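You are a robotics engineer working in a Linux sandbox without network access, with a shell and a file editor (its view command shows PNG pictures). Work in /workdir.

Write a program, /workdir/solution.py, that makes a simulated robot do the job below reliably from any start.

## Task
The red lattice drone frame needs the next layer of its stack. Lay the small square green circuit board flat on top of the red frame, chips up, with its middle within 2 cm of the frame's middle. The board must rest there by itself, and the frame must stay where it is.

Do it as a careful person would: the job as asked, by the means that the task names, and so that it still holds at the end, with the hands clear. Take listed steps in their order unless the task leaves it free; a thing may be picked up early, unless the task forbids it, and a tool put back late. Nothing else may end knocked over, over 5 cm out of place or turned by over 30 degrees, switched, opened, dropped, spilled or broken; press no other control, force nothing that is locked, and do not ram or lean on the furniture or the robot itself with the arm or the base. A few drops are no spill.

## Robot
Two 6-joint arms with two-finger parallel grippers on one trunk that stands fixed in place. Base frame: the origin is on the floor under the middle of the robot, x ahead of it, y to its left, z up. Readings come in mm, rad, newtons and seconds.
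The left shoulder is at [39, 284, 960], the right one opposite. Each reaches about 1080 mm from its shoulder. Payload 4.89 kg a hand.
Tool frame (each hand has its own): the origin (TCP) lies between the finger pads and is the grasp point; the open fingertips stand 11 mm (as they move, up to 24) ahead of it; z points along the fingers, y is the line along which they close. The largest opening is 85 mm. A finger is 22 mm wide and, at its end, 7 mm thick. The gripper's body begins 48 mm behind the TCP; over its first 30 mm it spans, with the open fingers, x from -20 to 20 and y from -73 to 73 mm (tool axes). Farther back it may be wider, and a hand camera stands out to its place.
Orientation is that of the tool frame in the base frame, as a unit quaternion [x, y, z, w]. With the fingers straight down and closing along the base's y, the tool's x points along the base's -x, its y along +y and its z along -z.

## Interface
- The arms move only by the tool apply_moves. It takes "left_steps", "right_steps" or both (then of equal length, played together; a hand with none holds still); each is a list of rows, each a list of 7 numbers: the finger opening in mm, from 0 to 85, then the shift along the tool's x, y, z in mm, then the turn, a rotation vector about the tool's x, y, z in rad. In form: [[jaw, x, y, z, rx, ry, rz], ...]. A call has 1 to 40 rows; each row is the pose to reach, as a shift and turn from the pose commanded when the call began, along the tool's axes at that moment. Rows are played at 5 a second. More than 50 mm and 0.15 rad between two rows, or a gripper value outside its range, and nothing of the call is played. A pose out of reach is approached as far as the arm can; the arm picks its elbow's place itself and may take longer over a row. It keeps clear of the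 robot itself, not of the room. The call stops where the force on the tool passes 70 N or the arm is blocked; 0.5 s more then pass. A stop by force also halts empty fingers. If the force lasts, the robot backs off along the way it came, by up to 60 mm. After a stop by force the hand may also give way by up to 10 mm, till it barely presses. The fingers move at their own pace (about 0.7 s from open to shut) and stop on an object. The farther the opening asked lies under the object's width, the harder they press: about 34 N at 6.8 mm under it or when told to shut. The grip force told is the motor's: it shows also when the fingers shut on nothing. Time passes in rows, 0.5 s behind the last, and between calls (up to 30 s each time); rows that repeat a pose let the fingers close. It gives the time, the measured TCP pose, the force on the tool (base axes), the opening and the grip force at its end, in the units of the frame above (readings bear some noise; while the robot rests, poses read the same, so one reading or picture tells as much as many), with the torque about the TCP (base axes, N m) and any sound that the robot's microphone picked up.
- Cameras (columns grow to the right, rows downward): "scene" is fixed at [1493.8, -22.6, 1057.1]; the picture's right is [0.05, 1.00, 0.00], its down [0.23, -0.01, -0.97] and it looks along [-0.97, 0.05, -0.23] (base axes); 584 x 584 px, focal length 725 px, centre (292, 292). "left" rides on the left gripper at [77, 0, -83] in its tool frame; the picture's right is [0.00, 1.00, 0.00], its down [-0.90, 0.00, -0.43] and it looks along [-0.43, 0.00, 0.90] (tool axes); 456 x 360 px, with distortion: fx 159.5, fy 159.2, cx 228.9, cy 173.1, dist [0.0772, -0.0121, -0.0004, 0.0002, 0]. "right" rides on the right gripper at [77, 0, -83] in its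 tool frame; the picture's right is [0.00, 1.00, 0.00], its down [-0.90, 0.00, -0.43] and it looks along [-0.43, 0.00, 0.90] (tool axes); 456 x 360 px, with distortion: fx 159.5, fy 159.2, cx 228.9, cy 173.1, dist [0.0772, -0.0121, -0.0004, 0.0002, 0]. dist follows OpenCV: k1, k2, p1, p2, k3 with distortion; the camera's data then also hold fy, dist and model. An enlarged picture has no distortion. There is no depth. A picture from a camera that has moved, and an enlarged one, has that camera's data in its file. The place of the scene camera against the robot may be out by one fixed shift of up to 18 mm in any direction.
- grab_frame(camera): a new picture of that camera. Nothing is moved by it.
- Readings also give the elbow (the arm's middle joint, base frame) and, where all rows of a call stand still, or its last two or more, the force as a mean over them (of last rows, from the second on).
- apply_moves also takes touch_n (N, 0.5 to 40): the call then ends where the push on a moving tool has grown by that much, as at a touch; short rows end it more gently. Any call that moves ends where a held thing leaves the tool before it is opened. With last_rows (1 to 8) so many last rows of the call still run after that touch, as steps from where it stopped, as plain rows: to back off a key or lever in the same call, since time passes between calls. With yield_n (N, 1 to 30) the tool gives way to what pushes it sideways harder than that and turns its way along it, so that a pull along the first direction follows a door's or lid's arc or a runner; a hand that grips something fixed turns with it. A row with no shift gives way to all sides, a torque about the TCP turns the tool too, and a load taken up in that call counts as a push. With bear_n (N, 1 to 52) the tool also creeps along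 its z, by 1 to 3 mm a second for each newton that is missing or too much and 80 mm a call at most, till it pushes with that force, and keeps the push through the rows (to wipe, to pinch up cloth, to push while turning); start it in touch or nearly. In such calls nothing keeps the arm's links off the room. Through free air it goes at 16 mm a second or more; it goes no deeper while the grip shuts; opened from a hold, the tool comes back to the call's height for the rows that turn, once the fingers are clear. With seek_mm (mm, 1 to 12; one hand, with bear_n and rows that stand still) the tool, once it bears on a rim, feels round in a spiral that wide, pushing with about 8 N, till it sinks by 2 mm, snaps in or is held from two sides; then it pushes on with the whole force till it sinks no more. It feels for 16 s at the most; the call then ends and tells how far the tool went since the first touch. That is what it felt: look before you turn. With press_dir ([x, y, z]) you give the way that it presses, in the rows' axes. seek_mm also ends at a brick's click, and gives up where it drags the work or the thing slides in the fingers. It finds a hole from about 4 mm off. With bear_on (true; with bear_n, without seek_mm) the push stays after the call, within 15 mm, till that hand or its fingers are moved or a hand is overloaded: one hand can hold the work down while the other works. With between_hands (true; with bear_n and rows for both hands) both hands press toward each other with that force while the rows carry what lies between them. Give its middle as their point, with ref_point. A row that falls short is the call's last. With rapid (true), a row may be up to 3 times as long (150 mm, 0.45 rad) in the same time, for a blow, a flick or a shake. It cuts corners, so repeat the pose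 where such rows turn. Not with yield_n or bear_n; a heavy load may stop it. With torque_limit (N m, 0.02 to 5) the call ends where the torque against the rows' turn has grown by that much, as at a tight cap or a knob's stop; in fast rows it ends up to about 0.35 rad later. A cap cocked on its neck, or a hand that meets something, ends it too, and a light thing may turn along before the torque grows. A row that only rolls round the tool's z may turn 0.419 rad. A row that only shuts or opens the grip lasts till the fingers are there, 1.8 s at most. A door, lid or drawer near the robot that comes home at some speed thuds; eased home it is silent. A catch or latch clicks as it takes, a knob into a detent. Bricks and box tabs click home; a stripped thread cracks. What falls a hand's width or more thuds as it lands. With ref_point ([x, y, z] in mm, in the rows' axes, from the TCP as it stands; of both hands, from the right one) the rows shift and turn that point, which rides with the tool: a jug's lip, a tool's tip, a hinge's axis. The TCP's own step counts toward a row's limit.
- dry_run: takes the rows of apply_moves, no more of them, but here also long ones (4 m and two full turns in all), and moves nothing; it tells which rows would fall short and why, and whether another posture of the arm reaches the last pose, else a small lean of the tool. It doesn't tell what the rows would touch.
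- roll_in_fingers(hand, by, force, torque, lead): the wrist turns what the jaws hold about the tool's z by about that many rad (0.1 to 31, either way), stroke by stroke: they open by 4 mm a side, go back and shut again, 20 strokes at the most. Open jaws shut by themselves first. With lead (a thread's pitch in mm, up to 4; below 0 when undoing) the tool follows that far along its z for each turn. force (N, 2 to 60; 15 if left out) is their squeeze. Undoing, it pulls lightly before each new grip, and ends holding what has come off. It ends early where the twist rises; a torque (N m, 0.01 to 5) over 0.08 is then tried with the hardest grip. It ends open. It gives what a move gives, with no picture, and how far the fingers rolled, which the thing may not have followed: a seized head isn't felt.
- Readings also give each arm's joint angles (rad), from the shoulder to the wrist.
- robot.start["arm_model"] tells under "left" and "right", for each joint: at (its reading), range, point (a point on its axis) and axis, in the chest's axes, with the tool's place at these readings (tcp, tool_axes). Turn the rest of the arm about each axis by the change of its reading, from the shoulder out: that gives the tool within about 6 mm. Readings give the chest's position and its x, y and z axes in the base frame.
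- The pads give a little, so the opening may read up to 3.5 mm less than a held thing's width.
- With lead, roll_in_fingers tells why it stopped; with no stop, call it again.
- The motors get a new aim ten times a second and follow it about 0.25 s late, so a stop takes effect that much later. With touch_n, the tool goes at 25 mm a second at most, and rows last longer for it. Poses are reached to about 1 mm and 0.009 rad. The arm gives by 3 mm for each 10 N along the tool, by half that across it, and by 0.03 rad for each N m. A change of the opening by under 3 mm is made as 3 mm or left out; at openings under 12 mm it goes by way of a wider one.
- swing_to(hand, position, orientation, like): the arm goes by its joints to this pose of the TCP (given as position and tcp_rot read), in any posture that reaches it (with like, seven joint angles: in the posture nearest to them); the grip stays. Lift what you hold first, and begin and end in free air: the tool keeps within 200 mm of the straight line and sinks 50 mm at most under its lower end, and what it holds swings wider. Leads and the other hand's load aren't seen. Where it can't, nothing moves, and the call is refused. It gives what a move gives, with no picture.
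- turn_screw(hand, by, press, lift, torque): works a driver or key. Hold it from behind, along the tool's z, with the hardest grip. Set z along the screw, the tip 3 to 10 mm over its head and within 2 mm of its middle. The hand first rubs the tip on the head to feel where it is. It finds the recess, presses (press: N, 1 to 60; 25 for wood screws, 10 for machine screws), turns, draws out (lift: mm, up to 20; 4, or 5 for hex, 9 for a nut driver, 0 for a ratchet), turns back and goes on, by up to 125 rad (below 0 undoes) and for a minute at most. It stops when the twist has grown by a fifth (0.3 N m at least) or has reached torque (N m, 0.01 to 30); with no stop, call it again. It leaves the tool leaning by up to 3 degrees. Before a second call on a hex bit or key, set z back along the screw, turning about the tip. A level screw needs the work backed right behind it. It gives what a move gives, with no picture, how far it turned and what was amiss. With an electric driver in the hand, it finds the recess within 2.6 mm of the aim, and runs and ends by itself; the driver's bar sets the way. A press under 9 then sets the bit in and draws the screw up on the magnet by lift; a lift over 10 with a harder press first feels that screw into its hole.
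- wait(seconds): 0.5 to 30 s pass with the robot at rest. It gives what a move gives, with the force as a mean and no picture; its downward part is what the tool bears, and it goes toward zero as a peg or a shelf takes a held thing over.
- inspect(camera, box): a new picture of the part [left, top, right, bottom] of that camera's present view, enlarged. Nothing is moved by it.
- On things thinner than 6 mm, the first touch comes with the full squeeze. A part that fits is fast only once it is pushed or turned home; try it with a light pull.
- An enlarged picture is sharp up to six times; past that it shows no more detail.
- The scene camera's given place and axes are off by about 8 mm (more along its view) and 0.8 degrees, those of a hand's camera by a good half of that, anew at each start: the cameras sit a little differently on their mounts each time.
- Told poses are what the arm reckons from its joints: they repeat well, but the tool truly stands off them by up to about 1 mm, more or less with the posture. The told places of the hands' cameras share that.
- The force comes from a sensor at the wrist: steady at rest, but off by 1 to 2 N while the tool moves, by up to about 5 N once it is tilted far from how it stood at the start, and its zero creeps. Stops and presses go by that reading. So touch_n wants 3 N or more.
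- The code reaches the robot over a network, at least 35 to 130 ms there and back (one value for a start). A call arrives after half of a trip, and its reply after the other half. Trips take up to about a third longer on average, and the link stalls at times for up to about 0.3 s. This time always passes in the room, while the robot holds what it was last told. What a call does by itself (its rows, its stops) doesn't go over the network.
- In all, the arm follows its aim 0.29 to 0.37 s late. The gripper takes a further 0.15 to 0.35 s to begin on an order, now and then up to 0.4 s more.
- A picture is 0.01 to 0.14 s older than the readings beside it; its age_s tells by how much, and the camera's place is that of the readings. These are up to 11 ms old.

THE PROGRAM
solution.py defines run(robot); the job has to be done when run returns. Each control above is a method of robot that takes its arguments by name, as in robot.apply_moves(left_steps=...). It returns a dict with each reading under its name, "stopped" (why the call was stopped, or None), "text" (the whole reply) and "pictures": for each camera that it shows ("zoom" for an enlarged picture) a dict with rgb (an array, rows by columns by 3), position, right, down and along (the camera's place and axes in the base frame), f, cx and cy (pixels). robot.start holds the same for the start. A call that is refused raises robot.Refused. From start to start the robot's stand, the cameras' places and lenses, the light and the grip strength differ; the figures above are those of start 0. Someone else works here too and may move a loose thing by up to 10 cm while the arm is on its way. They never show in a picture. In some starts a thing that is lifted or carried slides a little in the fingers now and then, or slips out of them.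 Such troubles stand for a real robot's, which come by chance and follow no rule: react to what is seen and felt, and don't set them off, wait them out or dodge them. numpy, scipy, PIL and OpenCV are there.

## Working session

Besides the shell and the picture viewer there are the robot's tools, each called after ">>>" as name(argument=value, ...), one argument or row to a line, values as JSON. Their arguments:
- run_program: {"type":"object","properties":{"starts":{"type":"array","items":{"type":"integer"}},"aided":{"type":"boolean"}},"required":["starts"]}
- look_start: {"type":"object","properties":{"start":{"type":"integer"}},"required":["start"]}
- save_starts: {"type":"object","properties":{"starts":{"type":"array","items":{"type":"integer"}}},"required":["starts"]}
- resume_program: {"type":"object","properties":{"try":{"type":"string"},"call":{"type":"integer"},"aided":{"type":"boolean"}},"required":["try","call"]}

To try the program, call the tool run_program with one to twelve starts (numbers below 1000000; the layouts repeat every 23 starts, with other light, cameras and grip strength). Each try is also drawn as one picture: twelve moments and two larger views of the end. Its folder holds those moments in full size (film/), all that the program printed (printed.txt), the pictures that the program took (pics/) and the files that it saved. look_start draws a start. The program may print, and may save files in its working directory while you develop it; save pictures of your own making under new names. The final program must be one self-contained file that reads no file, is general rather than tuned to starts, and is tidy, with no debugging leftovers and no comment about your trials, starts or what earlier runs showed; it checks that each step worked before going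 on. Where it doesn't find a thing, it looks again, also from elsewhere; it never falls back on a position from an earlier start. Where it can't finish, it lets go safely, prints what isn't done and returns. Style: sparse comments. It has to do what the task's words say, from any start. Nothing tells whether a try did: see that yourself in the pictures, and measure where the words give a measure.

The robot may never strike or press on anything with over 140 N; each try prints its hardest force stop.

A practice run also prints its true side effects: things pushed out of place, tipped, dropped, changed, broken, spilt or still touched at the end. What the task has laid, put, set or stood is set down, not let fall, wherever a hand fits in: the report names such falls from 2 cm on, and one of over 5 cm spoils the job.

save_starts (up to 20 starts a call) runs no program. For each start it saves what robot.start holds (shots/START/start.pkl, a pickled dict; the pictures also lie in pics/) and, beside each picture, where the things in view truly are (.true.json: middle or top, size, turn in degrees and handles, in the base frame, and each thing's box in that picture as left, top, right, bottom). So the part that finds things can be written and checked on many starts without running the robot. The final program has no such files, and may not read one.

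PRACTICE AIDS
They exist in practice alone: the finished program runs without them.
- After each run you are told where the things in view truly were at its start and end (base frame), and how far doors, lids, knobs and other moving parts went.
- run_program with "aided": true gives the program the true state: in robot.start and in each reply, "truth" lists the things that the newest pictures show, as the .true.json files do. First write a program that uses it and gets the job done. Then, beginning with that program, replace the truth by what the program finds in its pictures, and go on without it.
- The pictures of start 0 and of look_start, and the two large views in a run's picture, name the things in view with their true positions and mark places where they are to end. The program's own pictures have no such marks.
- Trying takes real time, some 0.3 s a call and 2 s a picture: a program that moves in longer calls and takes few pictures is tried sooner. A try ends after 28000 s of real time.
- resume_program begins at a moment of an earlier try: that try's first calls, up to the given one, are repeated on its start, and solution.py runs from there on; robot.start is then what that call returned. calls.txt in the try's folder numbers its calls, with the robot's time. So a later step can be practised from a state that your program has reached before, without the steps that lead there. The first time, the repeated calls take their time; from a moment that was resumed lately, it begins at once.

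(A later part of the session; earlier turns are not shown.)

View /workdir/my/scene0.png

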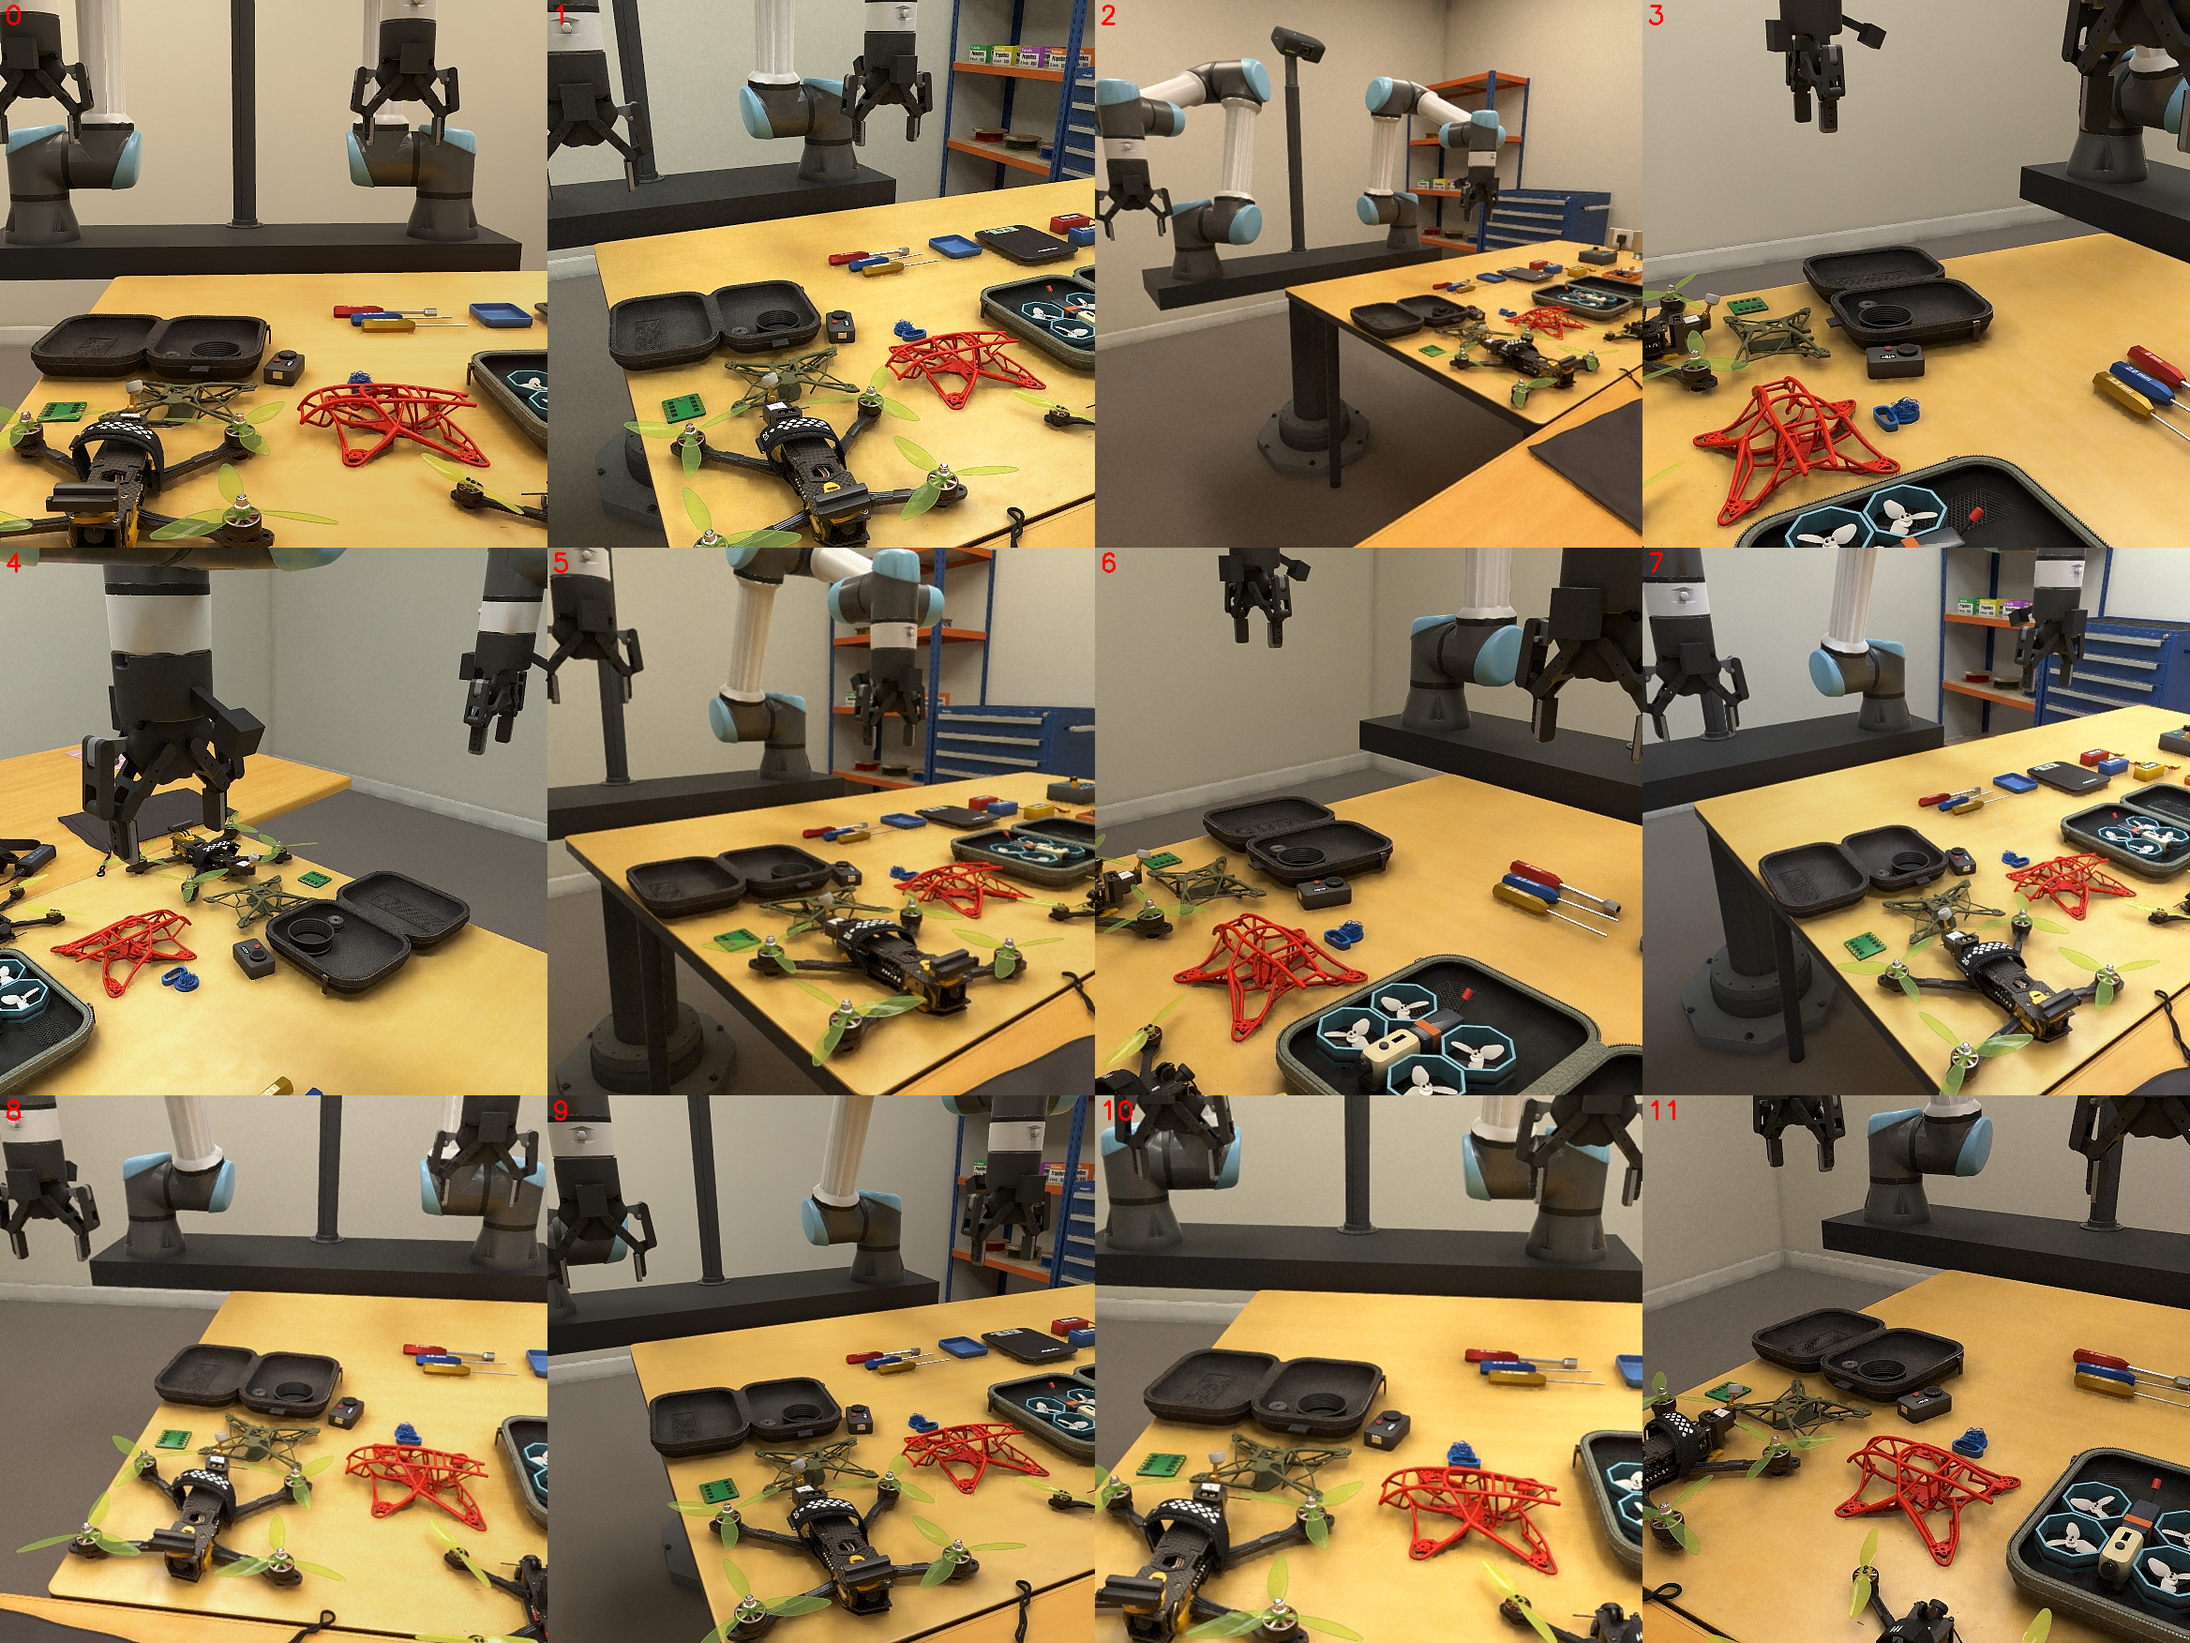

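View /workdir/my/scene1.png

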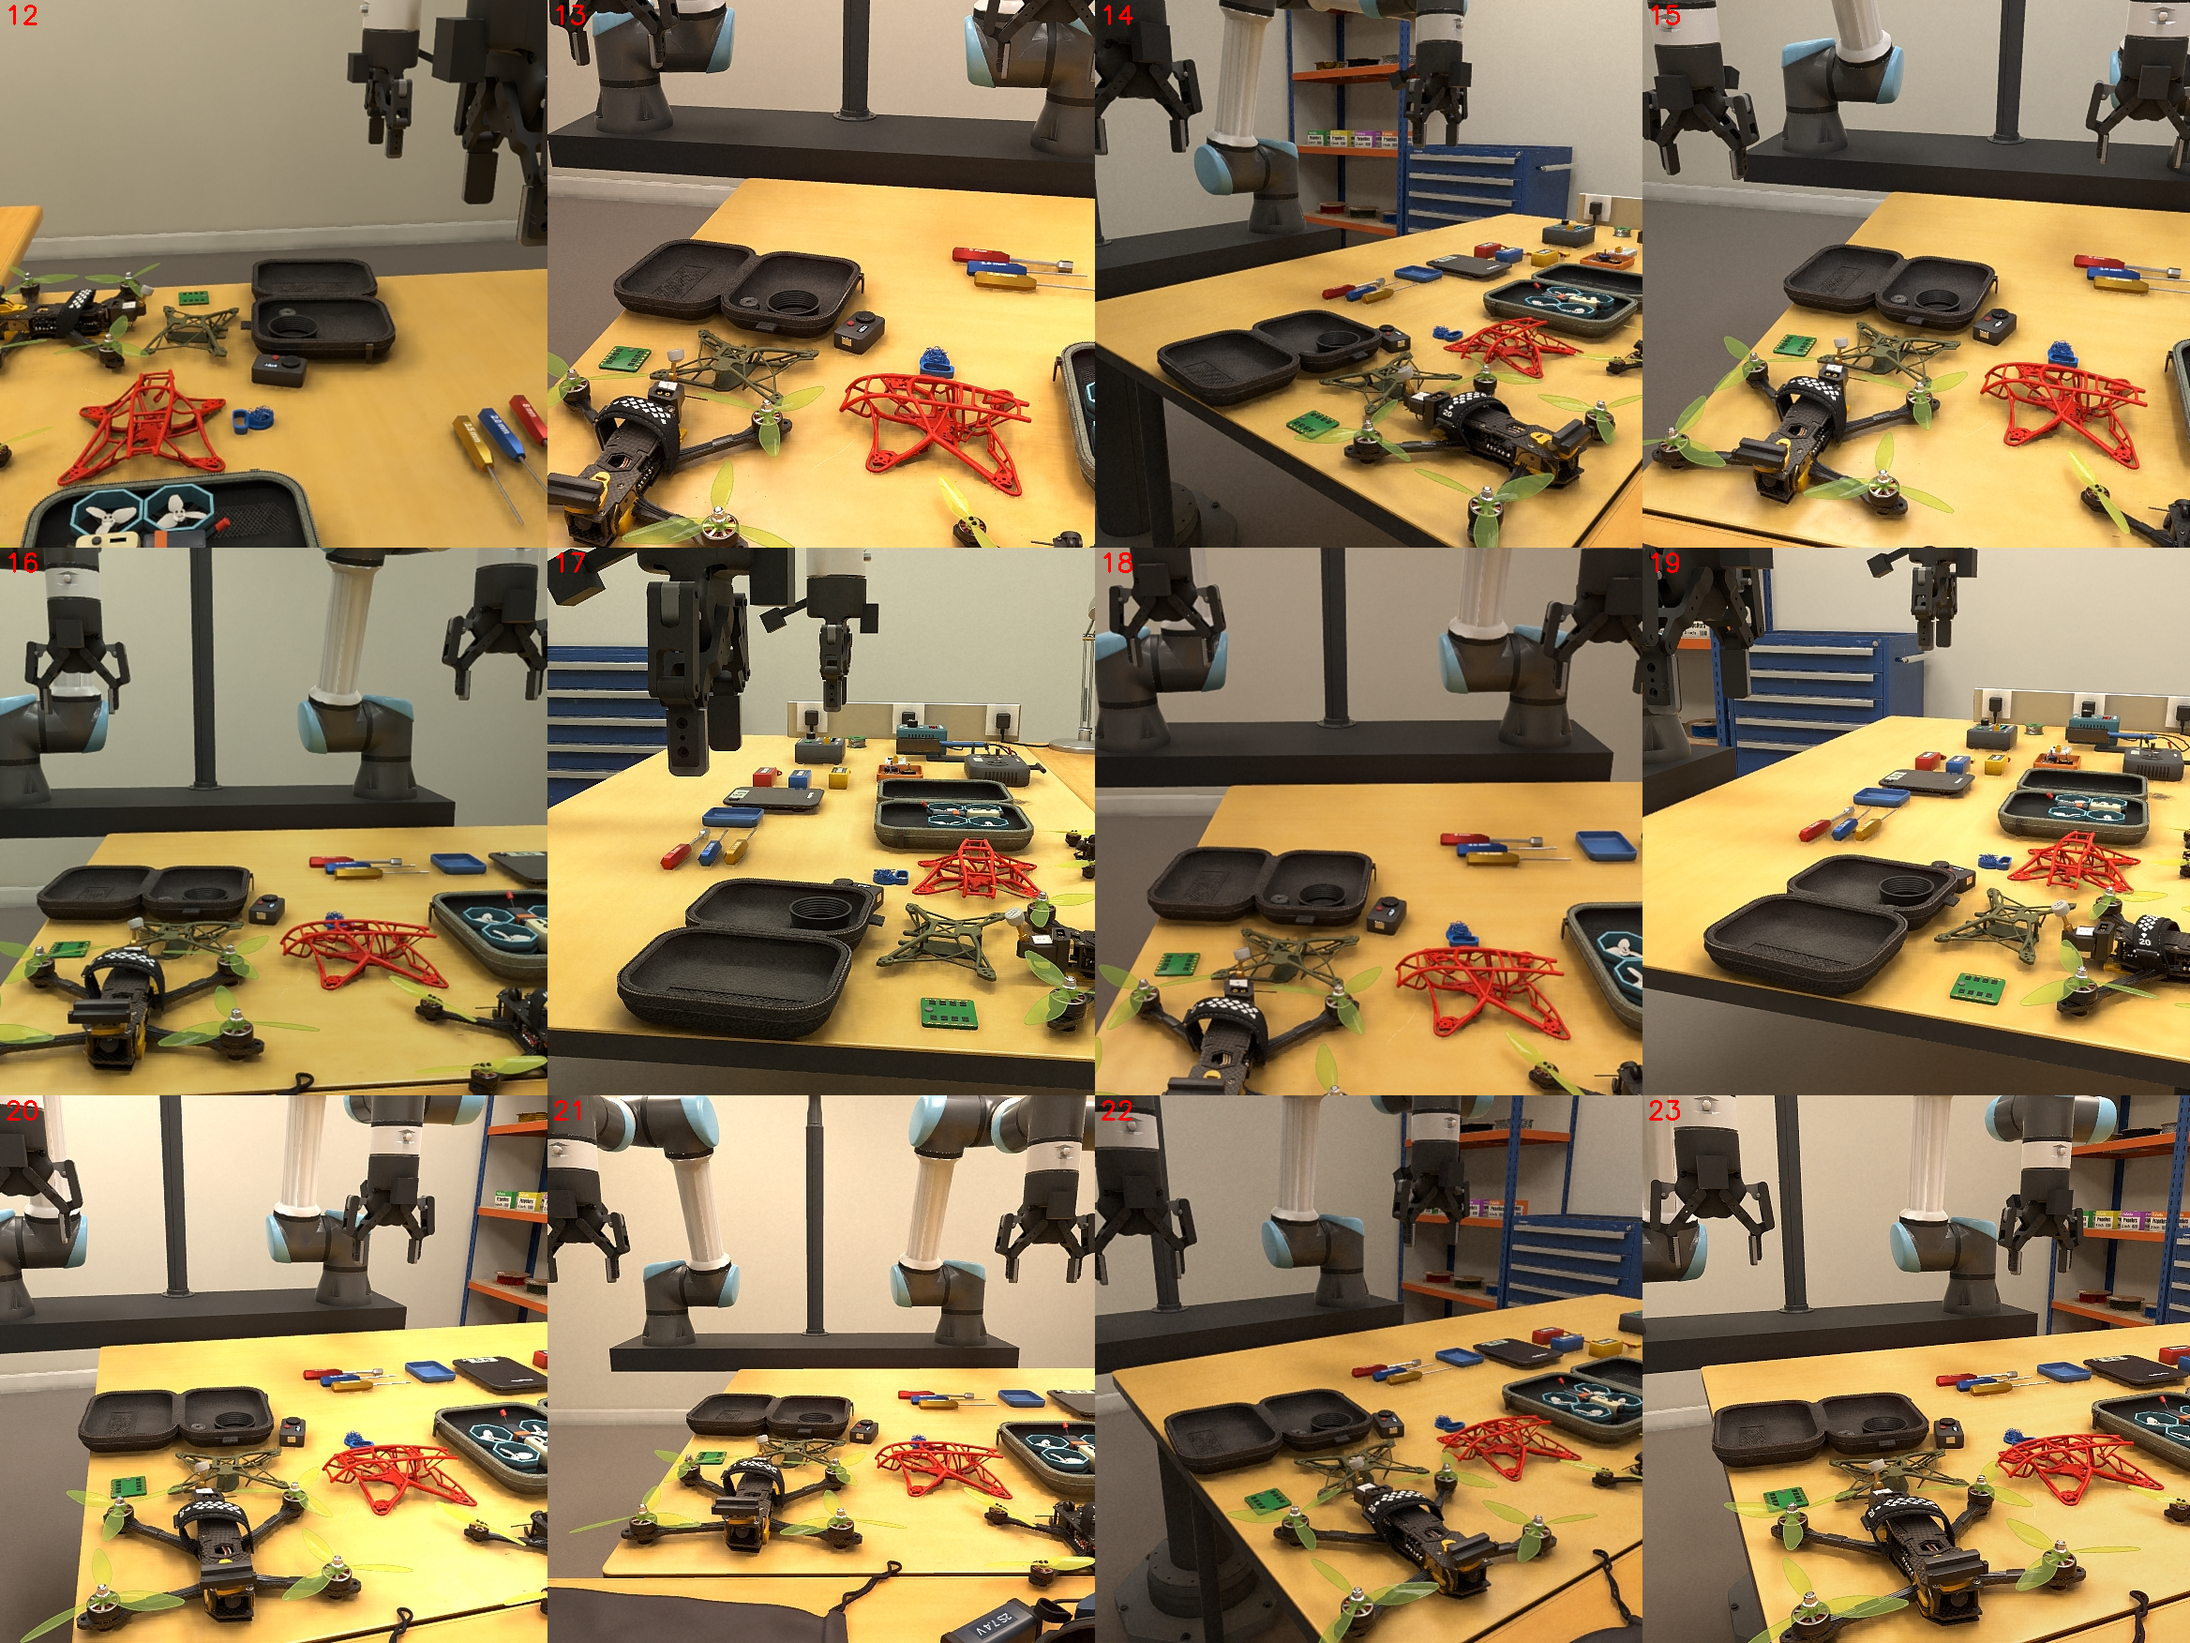

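```bash
cd /workdir; python3 -c "
import cv2,numpy as np
a=cv2.imread('start0/pics/000_left.png')[225:275,160:456]
a=cv2.resize(a,None,fx=4,fy=4,interpolation=cv2.INTER_CUBIC)
b=cv2.imread('runs/002_start1/pics/000_left.png')
b=cv2.resize(b,(1184,int(1184*360/456)),interpolation=cv2.INTER_CUBIC)
cv2.imwrite('my/a.png',np.vstack([a,b]))
import json
ims=[]
for s in [0,3,4,6,12,13,17,19,10]:
    t=[t for t in json.load(open(f'shots/{s}/pics/000_scene.true.json'))['things'] if t['name']=='red printed frame'][0]
    l,tp,r,bt=t['box'];cx=(l+r)//2;cy=(tp+bt)//2;w=(r-l)//2+10
    im=cv2.imread(f'shots/{s}/pics/000_scene.png')
    c=cv2.getRectSubPix(im,(2*w,int(1.5*w)),(cx,cy))
    ims.append(cv2.resize(c,(600,450),interpolation=cv2.INTER_CUBIC))
cv2.imwrite('my/b.png',np.vstack([np.hstack(ims[r*3:r*3+3]) for r in range(3)]))
"
```

```text
(no output)
```

View /workdir/my/a.png

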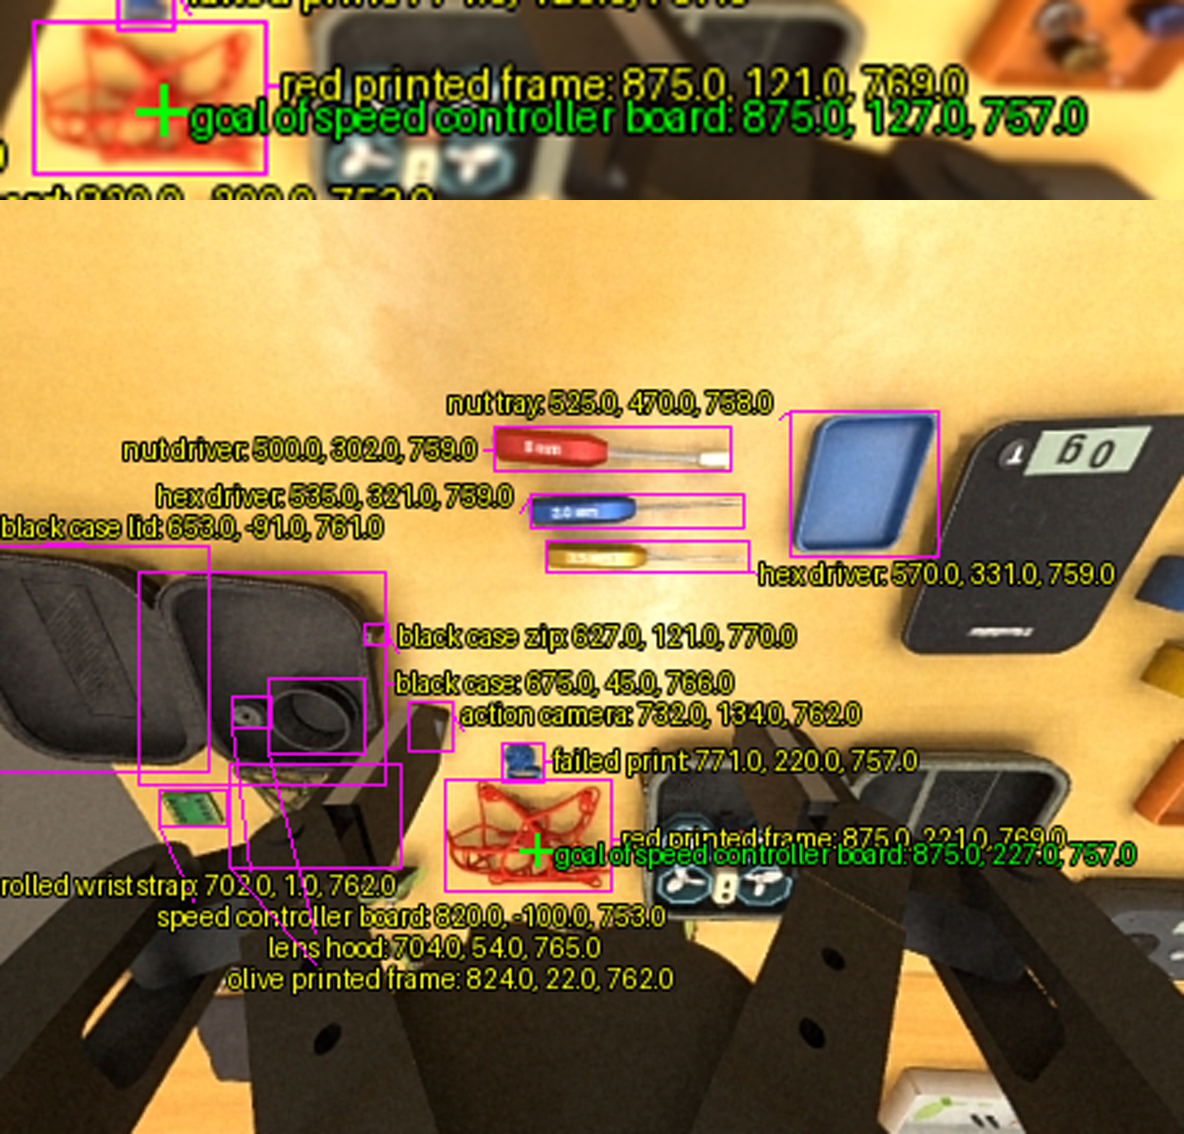

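View /workdir/my/b.png

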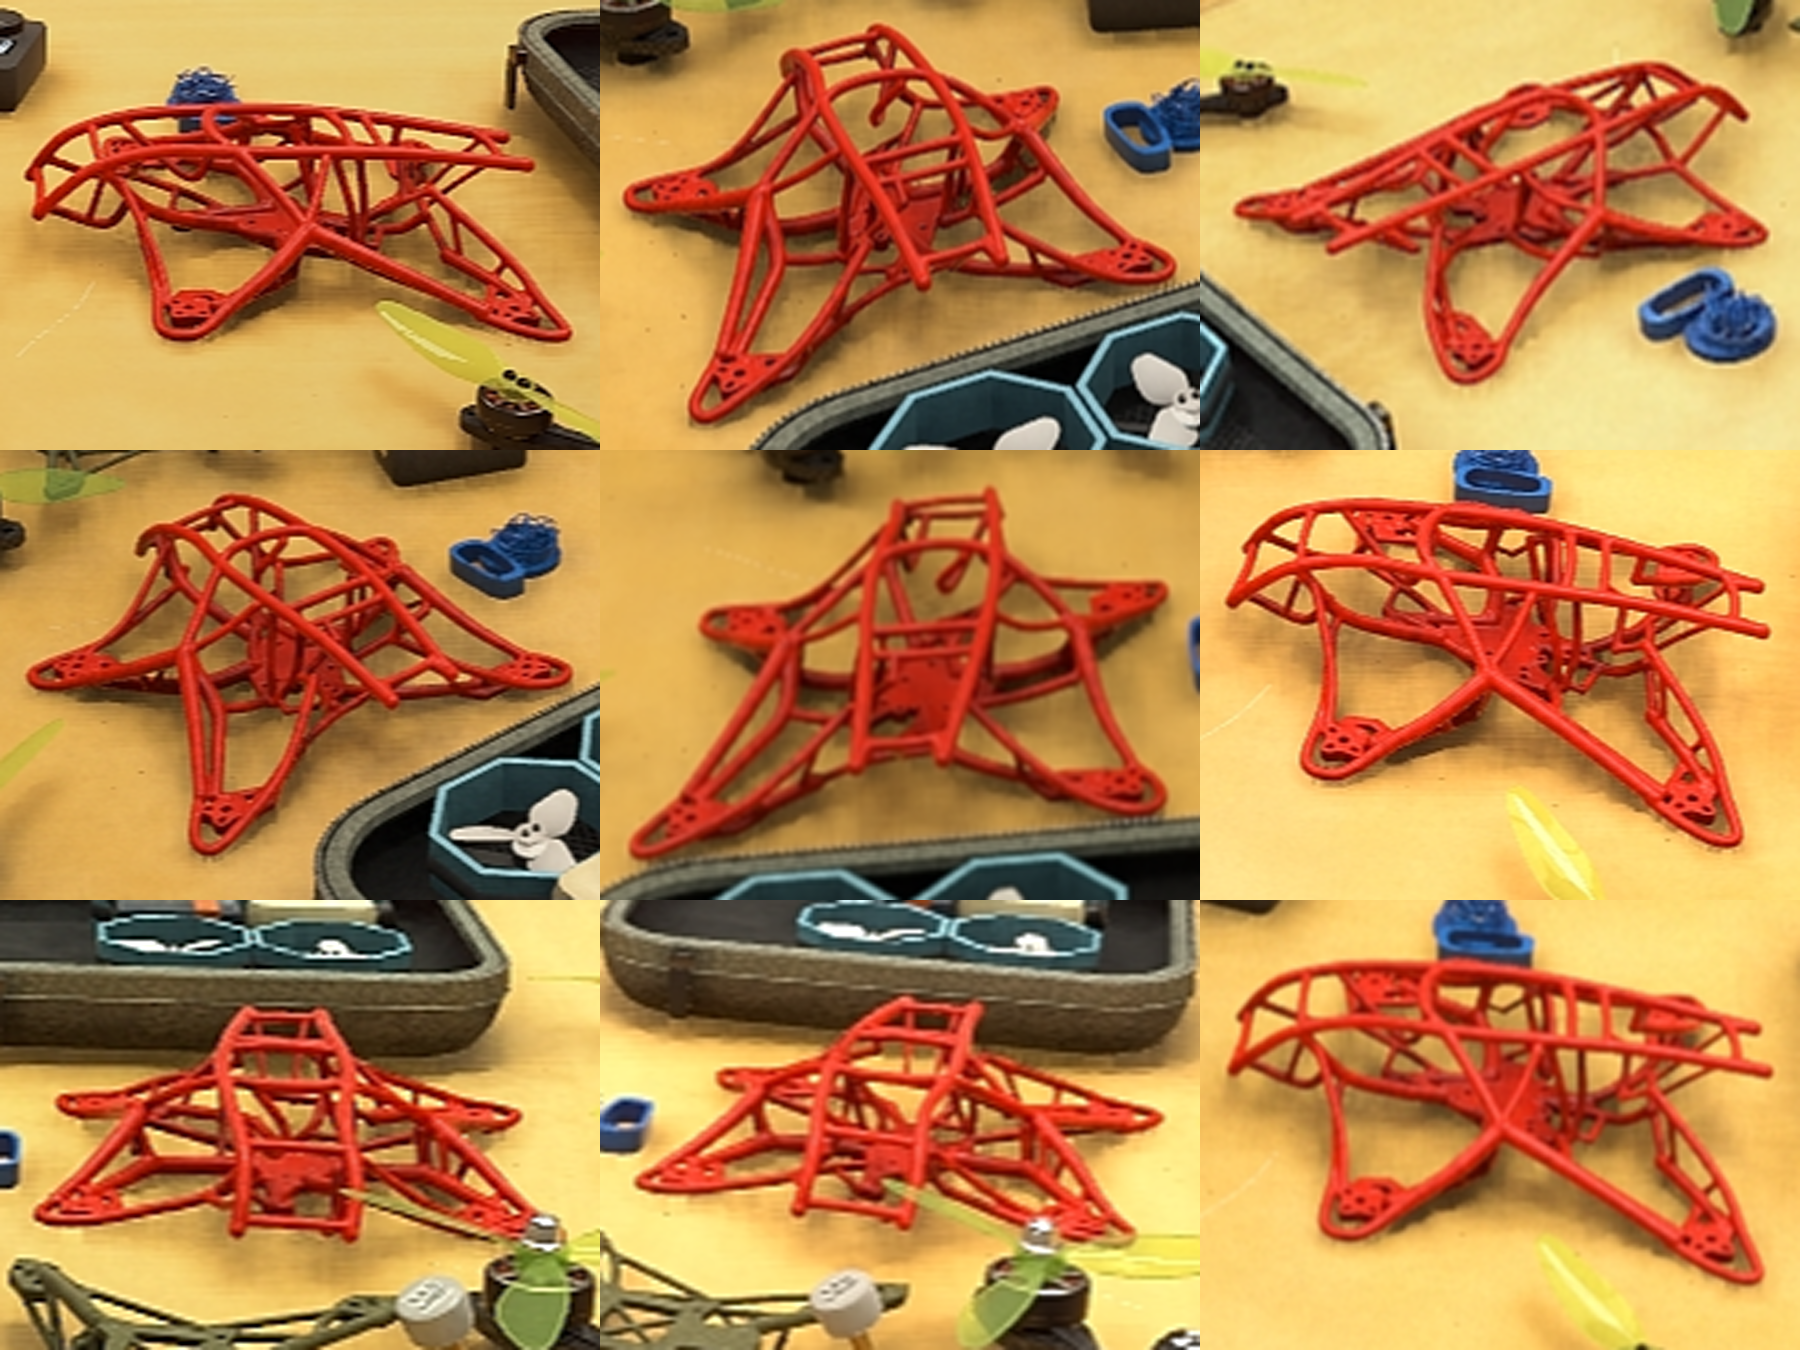

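```bash
cd /workdir; cat > lib.py <<'E'
import numpy as np, cv2, pickle
from scipy.spatial.transform import Rotation as Rot

def tool_rot(yaw, tilt=0.0):
    """Fingers down, camera on the side opposite to azimuth yaw; tilt leans the fingers towards yaw."""
    return (Rot.from_euler('z', yaw) * Rot.from_euler('y', np.pi - tilt)).as_matrix()

class Bot:
    def __init__(s, robot):
        s.r = robot; s.last = robot.start; s.jaw = {'left': 85.0, 'right': 85.0}
    def pose(s, h):
        return np.array(s.last[h + '_position'], float), Rot.from_quat(s.last[h + '_tcp_rot']).as_matrix()
    def move(s, h, p, R=None, jaw=None, step=40.0, astep=0.13, hold=0, **kw):
        p0, R0 = s.pose(h)
        R = R0 if R is None else R
        if jaw is not None: s.jaw[h] = jaw
        d = R0.T @ (np.asarray(p, float) - p0); w = Rot.from_matrix(R0.T @ R).as_rotvec()
        n = max(1, int(np.ceil(max(np.linalg.norm(d) / step, np.linalg.norm(w) / astep))))
        rows = [[s.jaw[h], *(d * k / n), *(w * k / n)] for k in range(1, n + 1)]
        rows += [rows[-1]] * hold
        s.last = s.r.apply_moves(**{h + '_steps': [[float(v) for v in r] for r in rows]}, **kw)
        return s.last
E
cat > ex1.py <<'E'
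def run(robot):
    b = Bot(robot)
    T = {t['name']: t for t in robot.start['truth']} if isinstance(robot.start['truth'], list) else robot.start['truth']
    print(T.keys())
    F = np.array(T['red printed frame']['centre']); B = np.array(T['speed controller board']['centre'])
    shots = []
    def shoot(h, tgt, half):
        r = robot.grab_frame(camera=h)
        pic = r['pictures'][h]
        d = tgt - pic['position']
        u = pic['cx'] + pic['f'] * d @ pic['right'] / (d @ pic['along']); v = pic['cy'] + pic['f'] * d @ pic['down'] / (d @ pic['along'])
        w = half * pic['f'] / (d @ pic['along'])
        box = [int(max(0, u - w)), int(max(0, v - w)), int(min(456, u + w)), int(min(360, v + w))]
        z = robot.inspect(camera=h, box=box)
        print(box, z['text'], {k: v for k, v in z['pictures']['zoom'].items() if k != 'rgb'}, z['pictures']['zoom']['rgb'].shape)
        shots.append(dict(h=h, pic=pic, zoom=z['pictures']['zoom'], pose=b.pose(h), truth=r.get('truth')))
    def view(h, tgt, dist, yaw, tilt, half=100):
        R = tool_rot(yaw, tilt)
        along = R @ np.array([-0.43, 0, 0.9])
        cam = tgt - dist * along
        p = cam - R @ np.array([77, 0, -83])
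        r = b.move(h, p, R)
        print(h, p.round(), r['stopped'], r[h + '_position'], list(r['pictures']), r['time_s'])
        shoot(h, tgt, half)
    r = b.move('right', B + [-20, 0, 150], tool_rot(0)); print(r['text'])
    view('right', B, 220, 0, -0.2, 60)
    view('right', B, 160, 0, 0.0, 40)
    b.move('right', [600, -300, 950], tool_rot(0))
    view('left', F, 230, 0, 0)
    view('left', F, 230, -1.0, 0)
    view('left', F, 230, -1.57, -0.2)
    view('left', F, 230, -2.4, -0.44)
    view('left', F, 330, -3.14, -0.44)
    view('left', F, 230, -3.14, -0.44)
    pickle.dump(shots, open('ex1.pkl', 'wb'))
E
cat lib.py ex1.py > solution.py
```

```text
(no output)
```

>>> run_program(
  starts=[1],
  aided=true,
)

```text
start 1: the program ran to its end; ended at 21 s after 26 calls; force stops 0; side effects: none; picture: runs/004_start1/film.png
truly, at the start (base frame, mm): speed controller board middle [820.0, -100.0, 753.0], turned 0.0 degrees; red printed frame middle [875.0, 221.0, 769.0], turned 0.0 degrees; black case lid middle [653.0, -91.0, 761.0], turned to 180.0 degrees (shut 0.0, open 180.0); hex driver middle [570.0, 331.0, 759.0], turned 88.0 degrees; hex driver middle [535.0, 321.0, 759.0], turned 92.0 degrees; nut driver middle [500.0, 302.0, 759.0], turned 86.0 degrees; rolled wrist strap middle [702.0, 1.0, 762.0], turned -6.0 degrees; black case zip middle [627.0, 121.0, 770.0], slid to 0.0 (shut 0.0, open 98.0); black case middle [675.0, 45.0, 766.0], turned -6.0 degrees; nut tray middle [525.0, 470.0, 758.0], turned 0.0 degrees; lens hood middle [704.0, 54.0, 765.0], turned -6.0 degrees; grey case zip middle [782.0, 335.0, 771.0], slid to -0.0 (shut 0.0, open 143.0); failed print middle [771.0, 220.0, 757.0], turned 0.0 degrees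; action camera middle [732.0, 134.0, 762.0], turned -20.0 degrees; olive printed frame middle [824.0, 22.0, 762.0], turned 0.0 degrees; propeller nut middle [907.0, -109.0, 787.0], turned 0.0 degrees
truly, at the end (base frame, mm): speed controller board middle [820.0, -100.0, 753.0], turned 0.0 degrees; red printed frame middle [875.0, 221.0, 769.0], turned 0.0 degrees; failed print middle [771.0, 220.0, 757.0], turned 0.0 degrees; grey case zip middle [782.0, 335.0, 771.0], slid to -0.0 (shut 0.0, open 143.0); record button middle [735.0, 124.0, 771.0], slid to -0.0 (shut 0.0, open 2.0); propeller nut middle [921.0, 81.0, 787.0], turned 0.0 degrees; action camera middle [732.0, 134.0, 762.0], turned -20.0 degrees; anticlockwise green propeller middle [928.0, 68.0, 780.0], turned 0.0 degrees; rear right ducted propeller middle [846.0, 381.0, 780.0], turned to 0.0 degrees (shut 0.0, open 360.0); rear left motor middle [921.0, 81.0, 772.0], turned to -0.0 degrees (shut 0.0, open 360.0); front right ducted propeller middle [901.0, 381.0, 780.0], turned to 0.0 degrees (shut 0.0, open 360.0); front left yellow propeller middle [1010.0, 258.0, 767.0], turned to 0.0 degrees (shut 0.0, open 360.0); mini drone power button middle [905.0, 420.0, 794.0], slid to -0.0 (shut 0.0, open 2.0); ducted mini drone middle [869.0, 420.0, 783.0], turned -1.0 degrees; olive printed frame middle [824.0, 22.0, 762.0], turned 0.0 degrees; grey case middle [853.0, 428.0, 767.0], turned 1.0 degrees
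truly, parts that move: black case lid turns from 0 (shut) to 180 (open) degrees: 180 at the start, 180 to 180 on the way, 180 at the end; black case zip slides from 0 (shut) to 98 (open) mm: 0 at the start, 0 to 0 on the way, 0 at the end; grey case zip slides from 0 (shut) to 143 (open) mm: -0 at the start, -0 to -0 on the way, -0 at the end; rear right motor turns from 0 (shut) to 360 (open) degrees: 0 at the start, 0 to 0 on the way, 0 at the end; rear left motor turns from 0 (shut) to 360 (open) degrees: -0 at the start, -0 to -0 on the way, -0 at the end; front right motor turns from 0 (shut) to 360 (open) degrees: 0 at the start, 0 to 0 on the way, 0 at the end; kitchen scale tare button slides from 0 (shut) to 2 (open) mm: -0 at the start, -0 to -0 on the way, -0 at the end; rear right ducted propeller turns from 0 (shut) to 360 (open) degrees: 0 at the start, 0 to 0 on the way, 0 at the end
an f, cx and cy of its own {'position': array([751.8, -99.9, 896.8]), 'right': array([0.0071, 1.    , 0.0055]), 'down': array([ 0.903 , -0.0088,  0.4294]), 'along': array([ 0.4295,  0.0019, -0.9031]), 'f': 719.3, 'cx': 231.9, 'cy': 184.6, 'age_s': 0.09} (360, 456, 3)
left [853. 221. 893.] None [853.1, 220.4, 892.1] [] 10.4
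[159, 103, 298, 243] 2.60 times; it has an f, cx and cy of its own {'position': array([776.4, 220.5, 975.4]), 'right': array([-1.4e-03,  1.0e+00,  9.0e-04]), 'down': array([9.032e-01, 9.000e-04, 4.294e-01]), 'along': array([ 0.4293,  0.0014, -0.9032]), 'f': 414.9, 'cx': 229.0, 'cy': 180.0, 'age_s': 0.074} (360, 456, 3)
left [863. 239. 893.] None [863.1, 239.9, 893.4] [] 12.9
[159, 104, 298, 243] 2.62 times; it has an f, cx and cy of its own {'position': array([821.8, 305. , 975.8]), 'right': array([ 0.8427,  0.5385, -0.0018]), 'down': array([ 0.4867, -0.7602,  0.4304]), 'along': array([ 0.2304, -0.3635, -0.9026]), 'f': 417.7, 'cx': 229.0, 'cy': 178.7, 'age_s': 0.086} (360, 456, 3)
left [875. 218. 895.] None [874.9, 217.4, 895.4] [] 14.8
[159, 103, 298, 242] 2.62 times; it has an f, cx and cy of its own {'position': array([874.2, 276.5, 991.7]), 'right': array([1.    , 0.0045, 0.0051]), 'down': array([ 0.0032, -0.9706,  0.2408]), 'along': array([ 0.006 , -0.2408, -0.9705]), 'f': 417.7, 'cx': 229.0, 'cy': 181.2, 'age_s': 0.062} (360, 456, 3)
left [851. 199. 891.] None [850.6, 199.5, 890.7] [] 17.1
[159, 104, 298, 243] 2.62 times; it has an f, cx and cy of its own {'position': array([876.1, 222.7, 998.1]), 'right': array([ 6.756e-01, -7.374e-01, -2.000e-04]), 'down': array([-0.7374, -0.6755,  0.0034]), 'along': array([-0.0026, -0.0021, -1.    ]), 'f': 417.7, 'cx': 229.0, 'cy': 178.7, 'age_s': 0.072} (360, 456, 3)
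left [843. 221. 990.] None [842.7, 221.1, 989.6] [] 19.2
[180, 124, 277, 222] 3.69 times; it has an f, cx and cy of its own {'position': array([ 877.4,  221. , 1097. ]), 'right': array([ 0.0036, -1.    , -0.0024]), 'down': array([-1.    , -0.0036,  0.0048]), 'along': array([-0.0048,  0.0024, -1.    ]), 'f': 588.1, 'cx': 229.3, 'cy': 180.1, 'age_s': 0.092} (360, 456, 3)
left [842. 221. 891.] None [842.1, 220.1, 891.2] [] 20.7
[159, 103, 298, 243] 2.60 times; it has an f, cx and cy of its own {'position': array([876.6, 220.3, 997.9]), 'right': array([ 0.0046, -1.    , -0.002 ]), 'down': array([-1.    , -0.0046,  0.0049]), 'along': array([-0.0049,  0.002 , -1.    ]), 'f': 414.9, 'cx': 229.0, 'cy': 180.0, 'age_s': 0.066} (360, 456, 3)
```

```bash
cd /workdir; ls -R runs/004_start1 | head -70; head -c 2500 runs/004_start1/printed.txt; cat runs/004_start1/calls.txt | cut -c1-200 | head -30; python3 -c "
import pickle,cv2,numpy as np
S=pickle.load(open('runs/004_start1/ex1.pkl','rb'))
ims=[s['zoom']['rgb'][:,:,::-1] for s in S]+[s['pic']['rgb'][:,:,::-1] for s in S]
cv2.imwrite('my/a.png',np.vstack([np.hstack(ims[r*4:r*4+4]) for r in range(4)]))
"
```

```text
runs/004_start1:
calls.txt
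ex1.pkl
film
film.png
pics
printed.txt
solution.py

runs/004_start1/film:
00_0s.png
01_0s.png
02_8s.png
03_8s.png
04_8s.png
05_13s.png
06_13s.png
07_19s.png
08_19s.png
09_19s.png
10_21s.png
11_21s.png

runs/004_start1/pics:
000_left.json
000_left.png
000_right.json
000_right.png
000_scene.json
000_scene.png
003_right.json
003_right.png
004_zoom.json
004_zoom.png
006_right.json
006_right.png
007_zoom.json
007_zoom.png
011_left.json
011_left.png
012_zoom.json
012_zoom.png
014_left.json
014_left.png
016_zoom.json
016_zoom.png
018_left.json
018_left.png
019_zoom.json
019_zoom.png
021_left.json
021_left.png
022_zoom.json
022_zoom.png
025_left.json
025_left.png
026_zoom.json
026_zoom.png
028_left.json
028_left.png
029_zoom.json
029_zoom.png
dict_keys(['speed controller board', 'red printed frame', 'black case lid', 'hex driver', 'nut driver', 'rolled wrist strap', 'black case zip', 'black case', 'nut tray', 'lens hood', 'grey case zip', 'failed print', 'action camera', 'olive printed frame', 'propeller nut'])
time_s: 1.7
left_position: [569.5, 288.2, 983.2]
left_tcp_rot: [-0.001, 1.0, 0.0, 0.0]
left_force: [-0.1, -0.4, 0.2]
left_moment: [0.03, 0.0, 0.01]
left_grip_width: 85.1
left_grip_force: 0.1
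left_joint angles: [-0.003, 0.117, 0.0, 1.866, 1.983, 1.571, -0.003]
left_elbow: [110.0, 412.9, 1381.8]
right_position: [800.1, -99.7, 903.1]
right_tcp_rot: [-0.001, 1.0, -0.001, -0.002]
right_force: [0.4, 0.8, -0.6]
right_moment: [-0.12, 0.04, 0.0]
right_grip_width: 85.1
right_grip_force: 0.0
right_joint angles: [0.241, 0.84, 0.0, 0.984, 1.82, 1.571, 0.241]
right_elbow: [366.0, -336.9, 1244.0]
right joints allow a turn about the tool's z of: [2.793, -3.142]
chest position: [-0.0, 0.2, 960.0]
chest axes: [[1.0, 0.0001, 0.0], [-0.0001, 1.0, -0.0001], [0.0, 0.0001, 1.0]]
right [ 826. -100.  869.] None [825.0, -100.2, 869.1] [] 2.9
[185, 129, 273, 216] 4.15 times; it has an f, cx and cy of its own {'position': array([ 766.1, -101. ,  964.5]), 'right': array([-1.4e-03,  1.0e+00, -6.0e-04]), 'down': array([0.9689, 0.0015, 0.2473]), 'along': array([ 2.473e-01, -3.000e-04, -9.689e-01]), 'f': 661.8, 'cx': 227.4, 'cy': 182.1, 'age_s': 0.066} (360, 456, 3)
right [ 828. -100.  814.] None [828.4, -99.8, 814.4] [] 4.3
[188, 132, 268, 212] 4.51 times; it has an f, cx and cy of its own {'position': array([751.8, -99.9, 896.8]), 'right': array([0.0071, 1.    , 0.0055]), 'down': array([ 0.903 , -0.0088,  0.4294]), 'along': array([ 0.4295,  0.0019, -0.9031]), 'f': 719.3, 'cx': 231.9, 'cy': 184.6, 'age_s': 0.09} (360, 456, 3)
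left [853. 221. 893.] None [853.1, 220.4, 892.1] [] 10.4
[159, 103, 298, 243] 2.60 times; it has an f, cx and cy of its own {'position': array([776.4, 220.5, 975.4]), 'right': array([-1.4e-03,  1.0e+00,  9.0e-04]), 'down': array([9.032e-01, 9.000e-04, 4.294e-01]), 'along': array([ 0.4293,  0.0014, -0.9032]), 'f': 414.9, 'cx': 229.0, 'cy': 180.0, 'age_s': 0.074} (360, 456, 3)
left [863. 239. 893.] None [863.1, 239.9, 893.4] [] 12.9
[159, 104, 298, 243] 2.62 times; it has an f, cx and cy of its own {'position': array([821.8, 305. , 975.8]), 'right': array([ 0.8427,  0.5385, -0.0018]), 'down': array([ 0.4867, -0.7602,  0.4304]), 'along': array([ 0.2304, -0.3635, -0.9026]), 'f': 417.7, 'cx': 229.0, 'c1 1.7 s apply_moves
2 2.9 s apply_moves
3 2.9 s grab_frame
4 3.0 s inspect
5 4.3 s apply_moves
6 4.4 s grab_frame
7 4.5 s inspect
8 7.9 s apply_moves
9 10.4 s apply_moves
10 10.4 s grab_frame
11 10.5 s inspect
12 12.9 s apply_moves
13 12.9 s grab_frame
14 13.0 s inspect
15 14.8 s apply_moves
16 14.8 s grab_frame
17 14.9 s inspect
18 17.1 s apply_moves
19 17.2 s grab_frame
20 17.2 s inspect
21 19.2 s apply_moves
22 19.3 s grab_frame
23 19.3 s inspect
24 20.7 s apply_moves
25 20.8 s grab_frame
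26 20.8 s inspect
```

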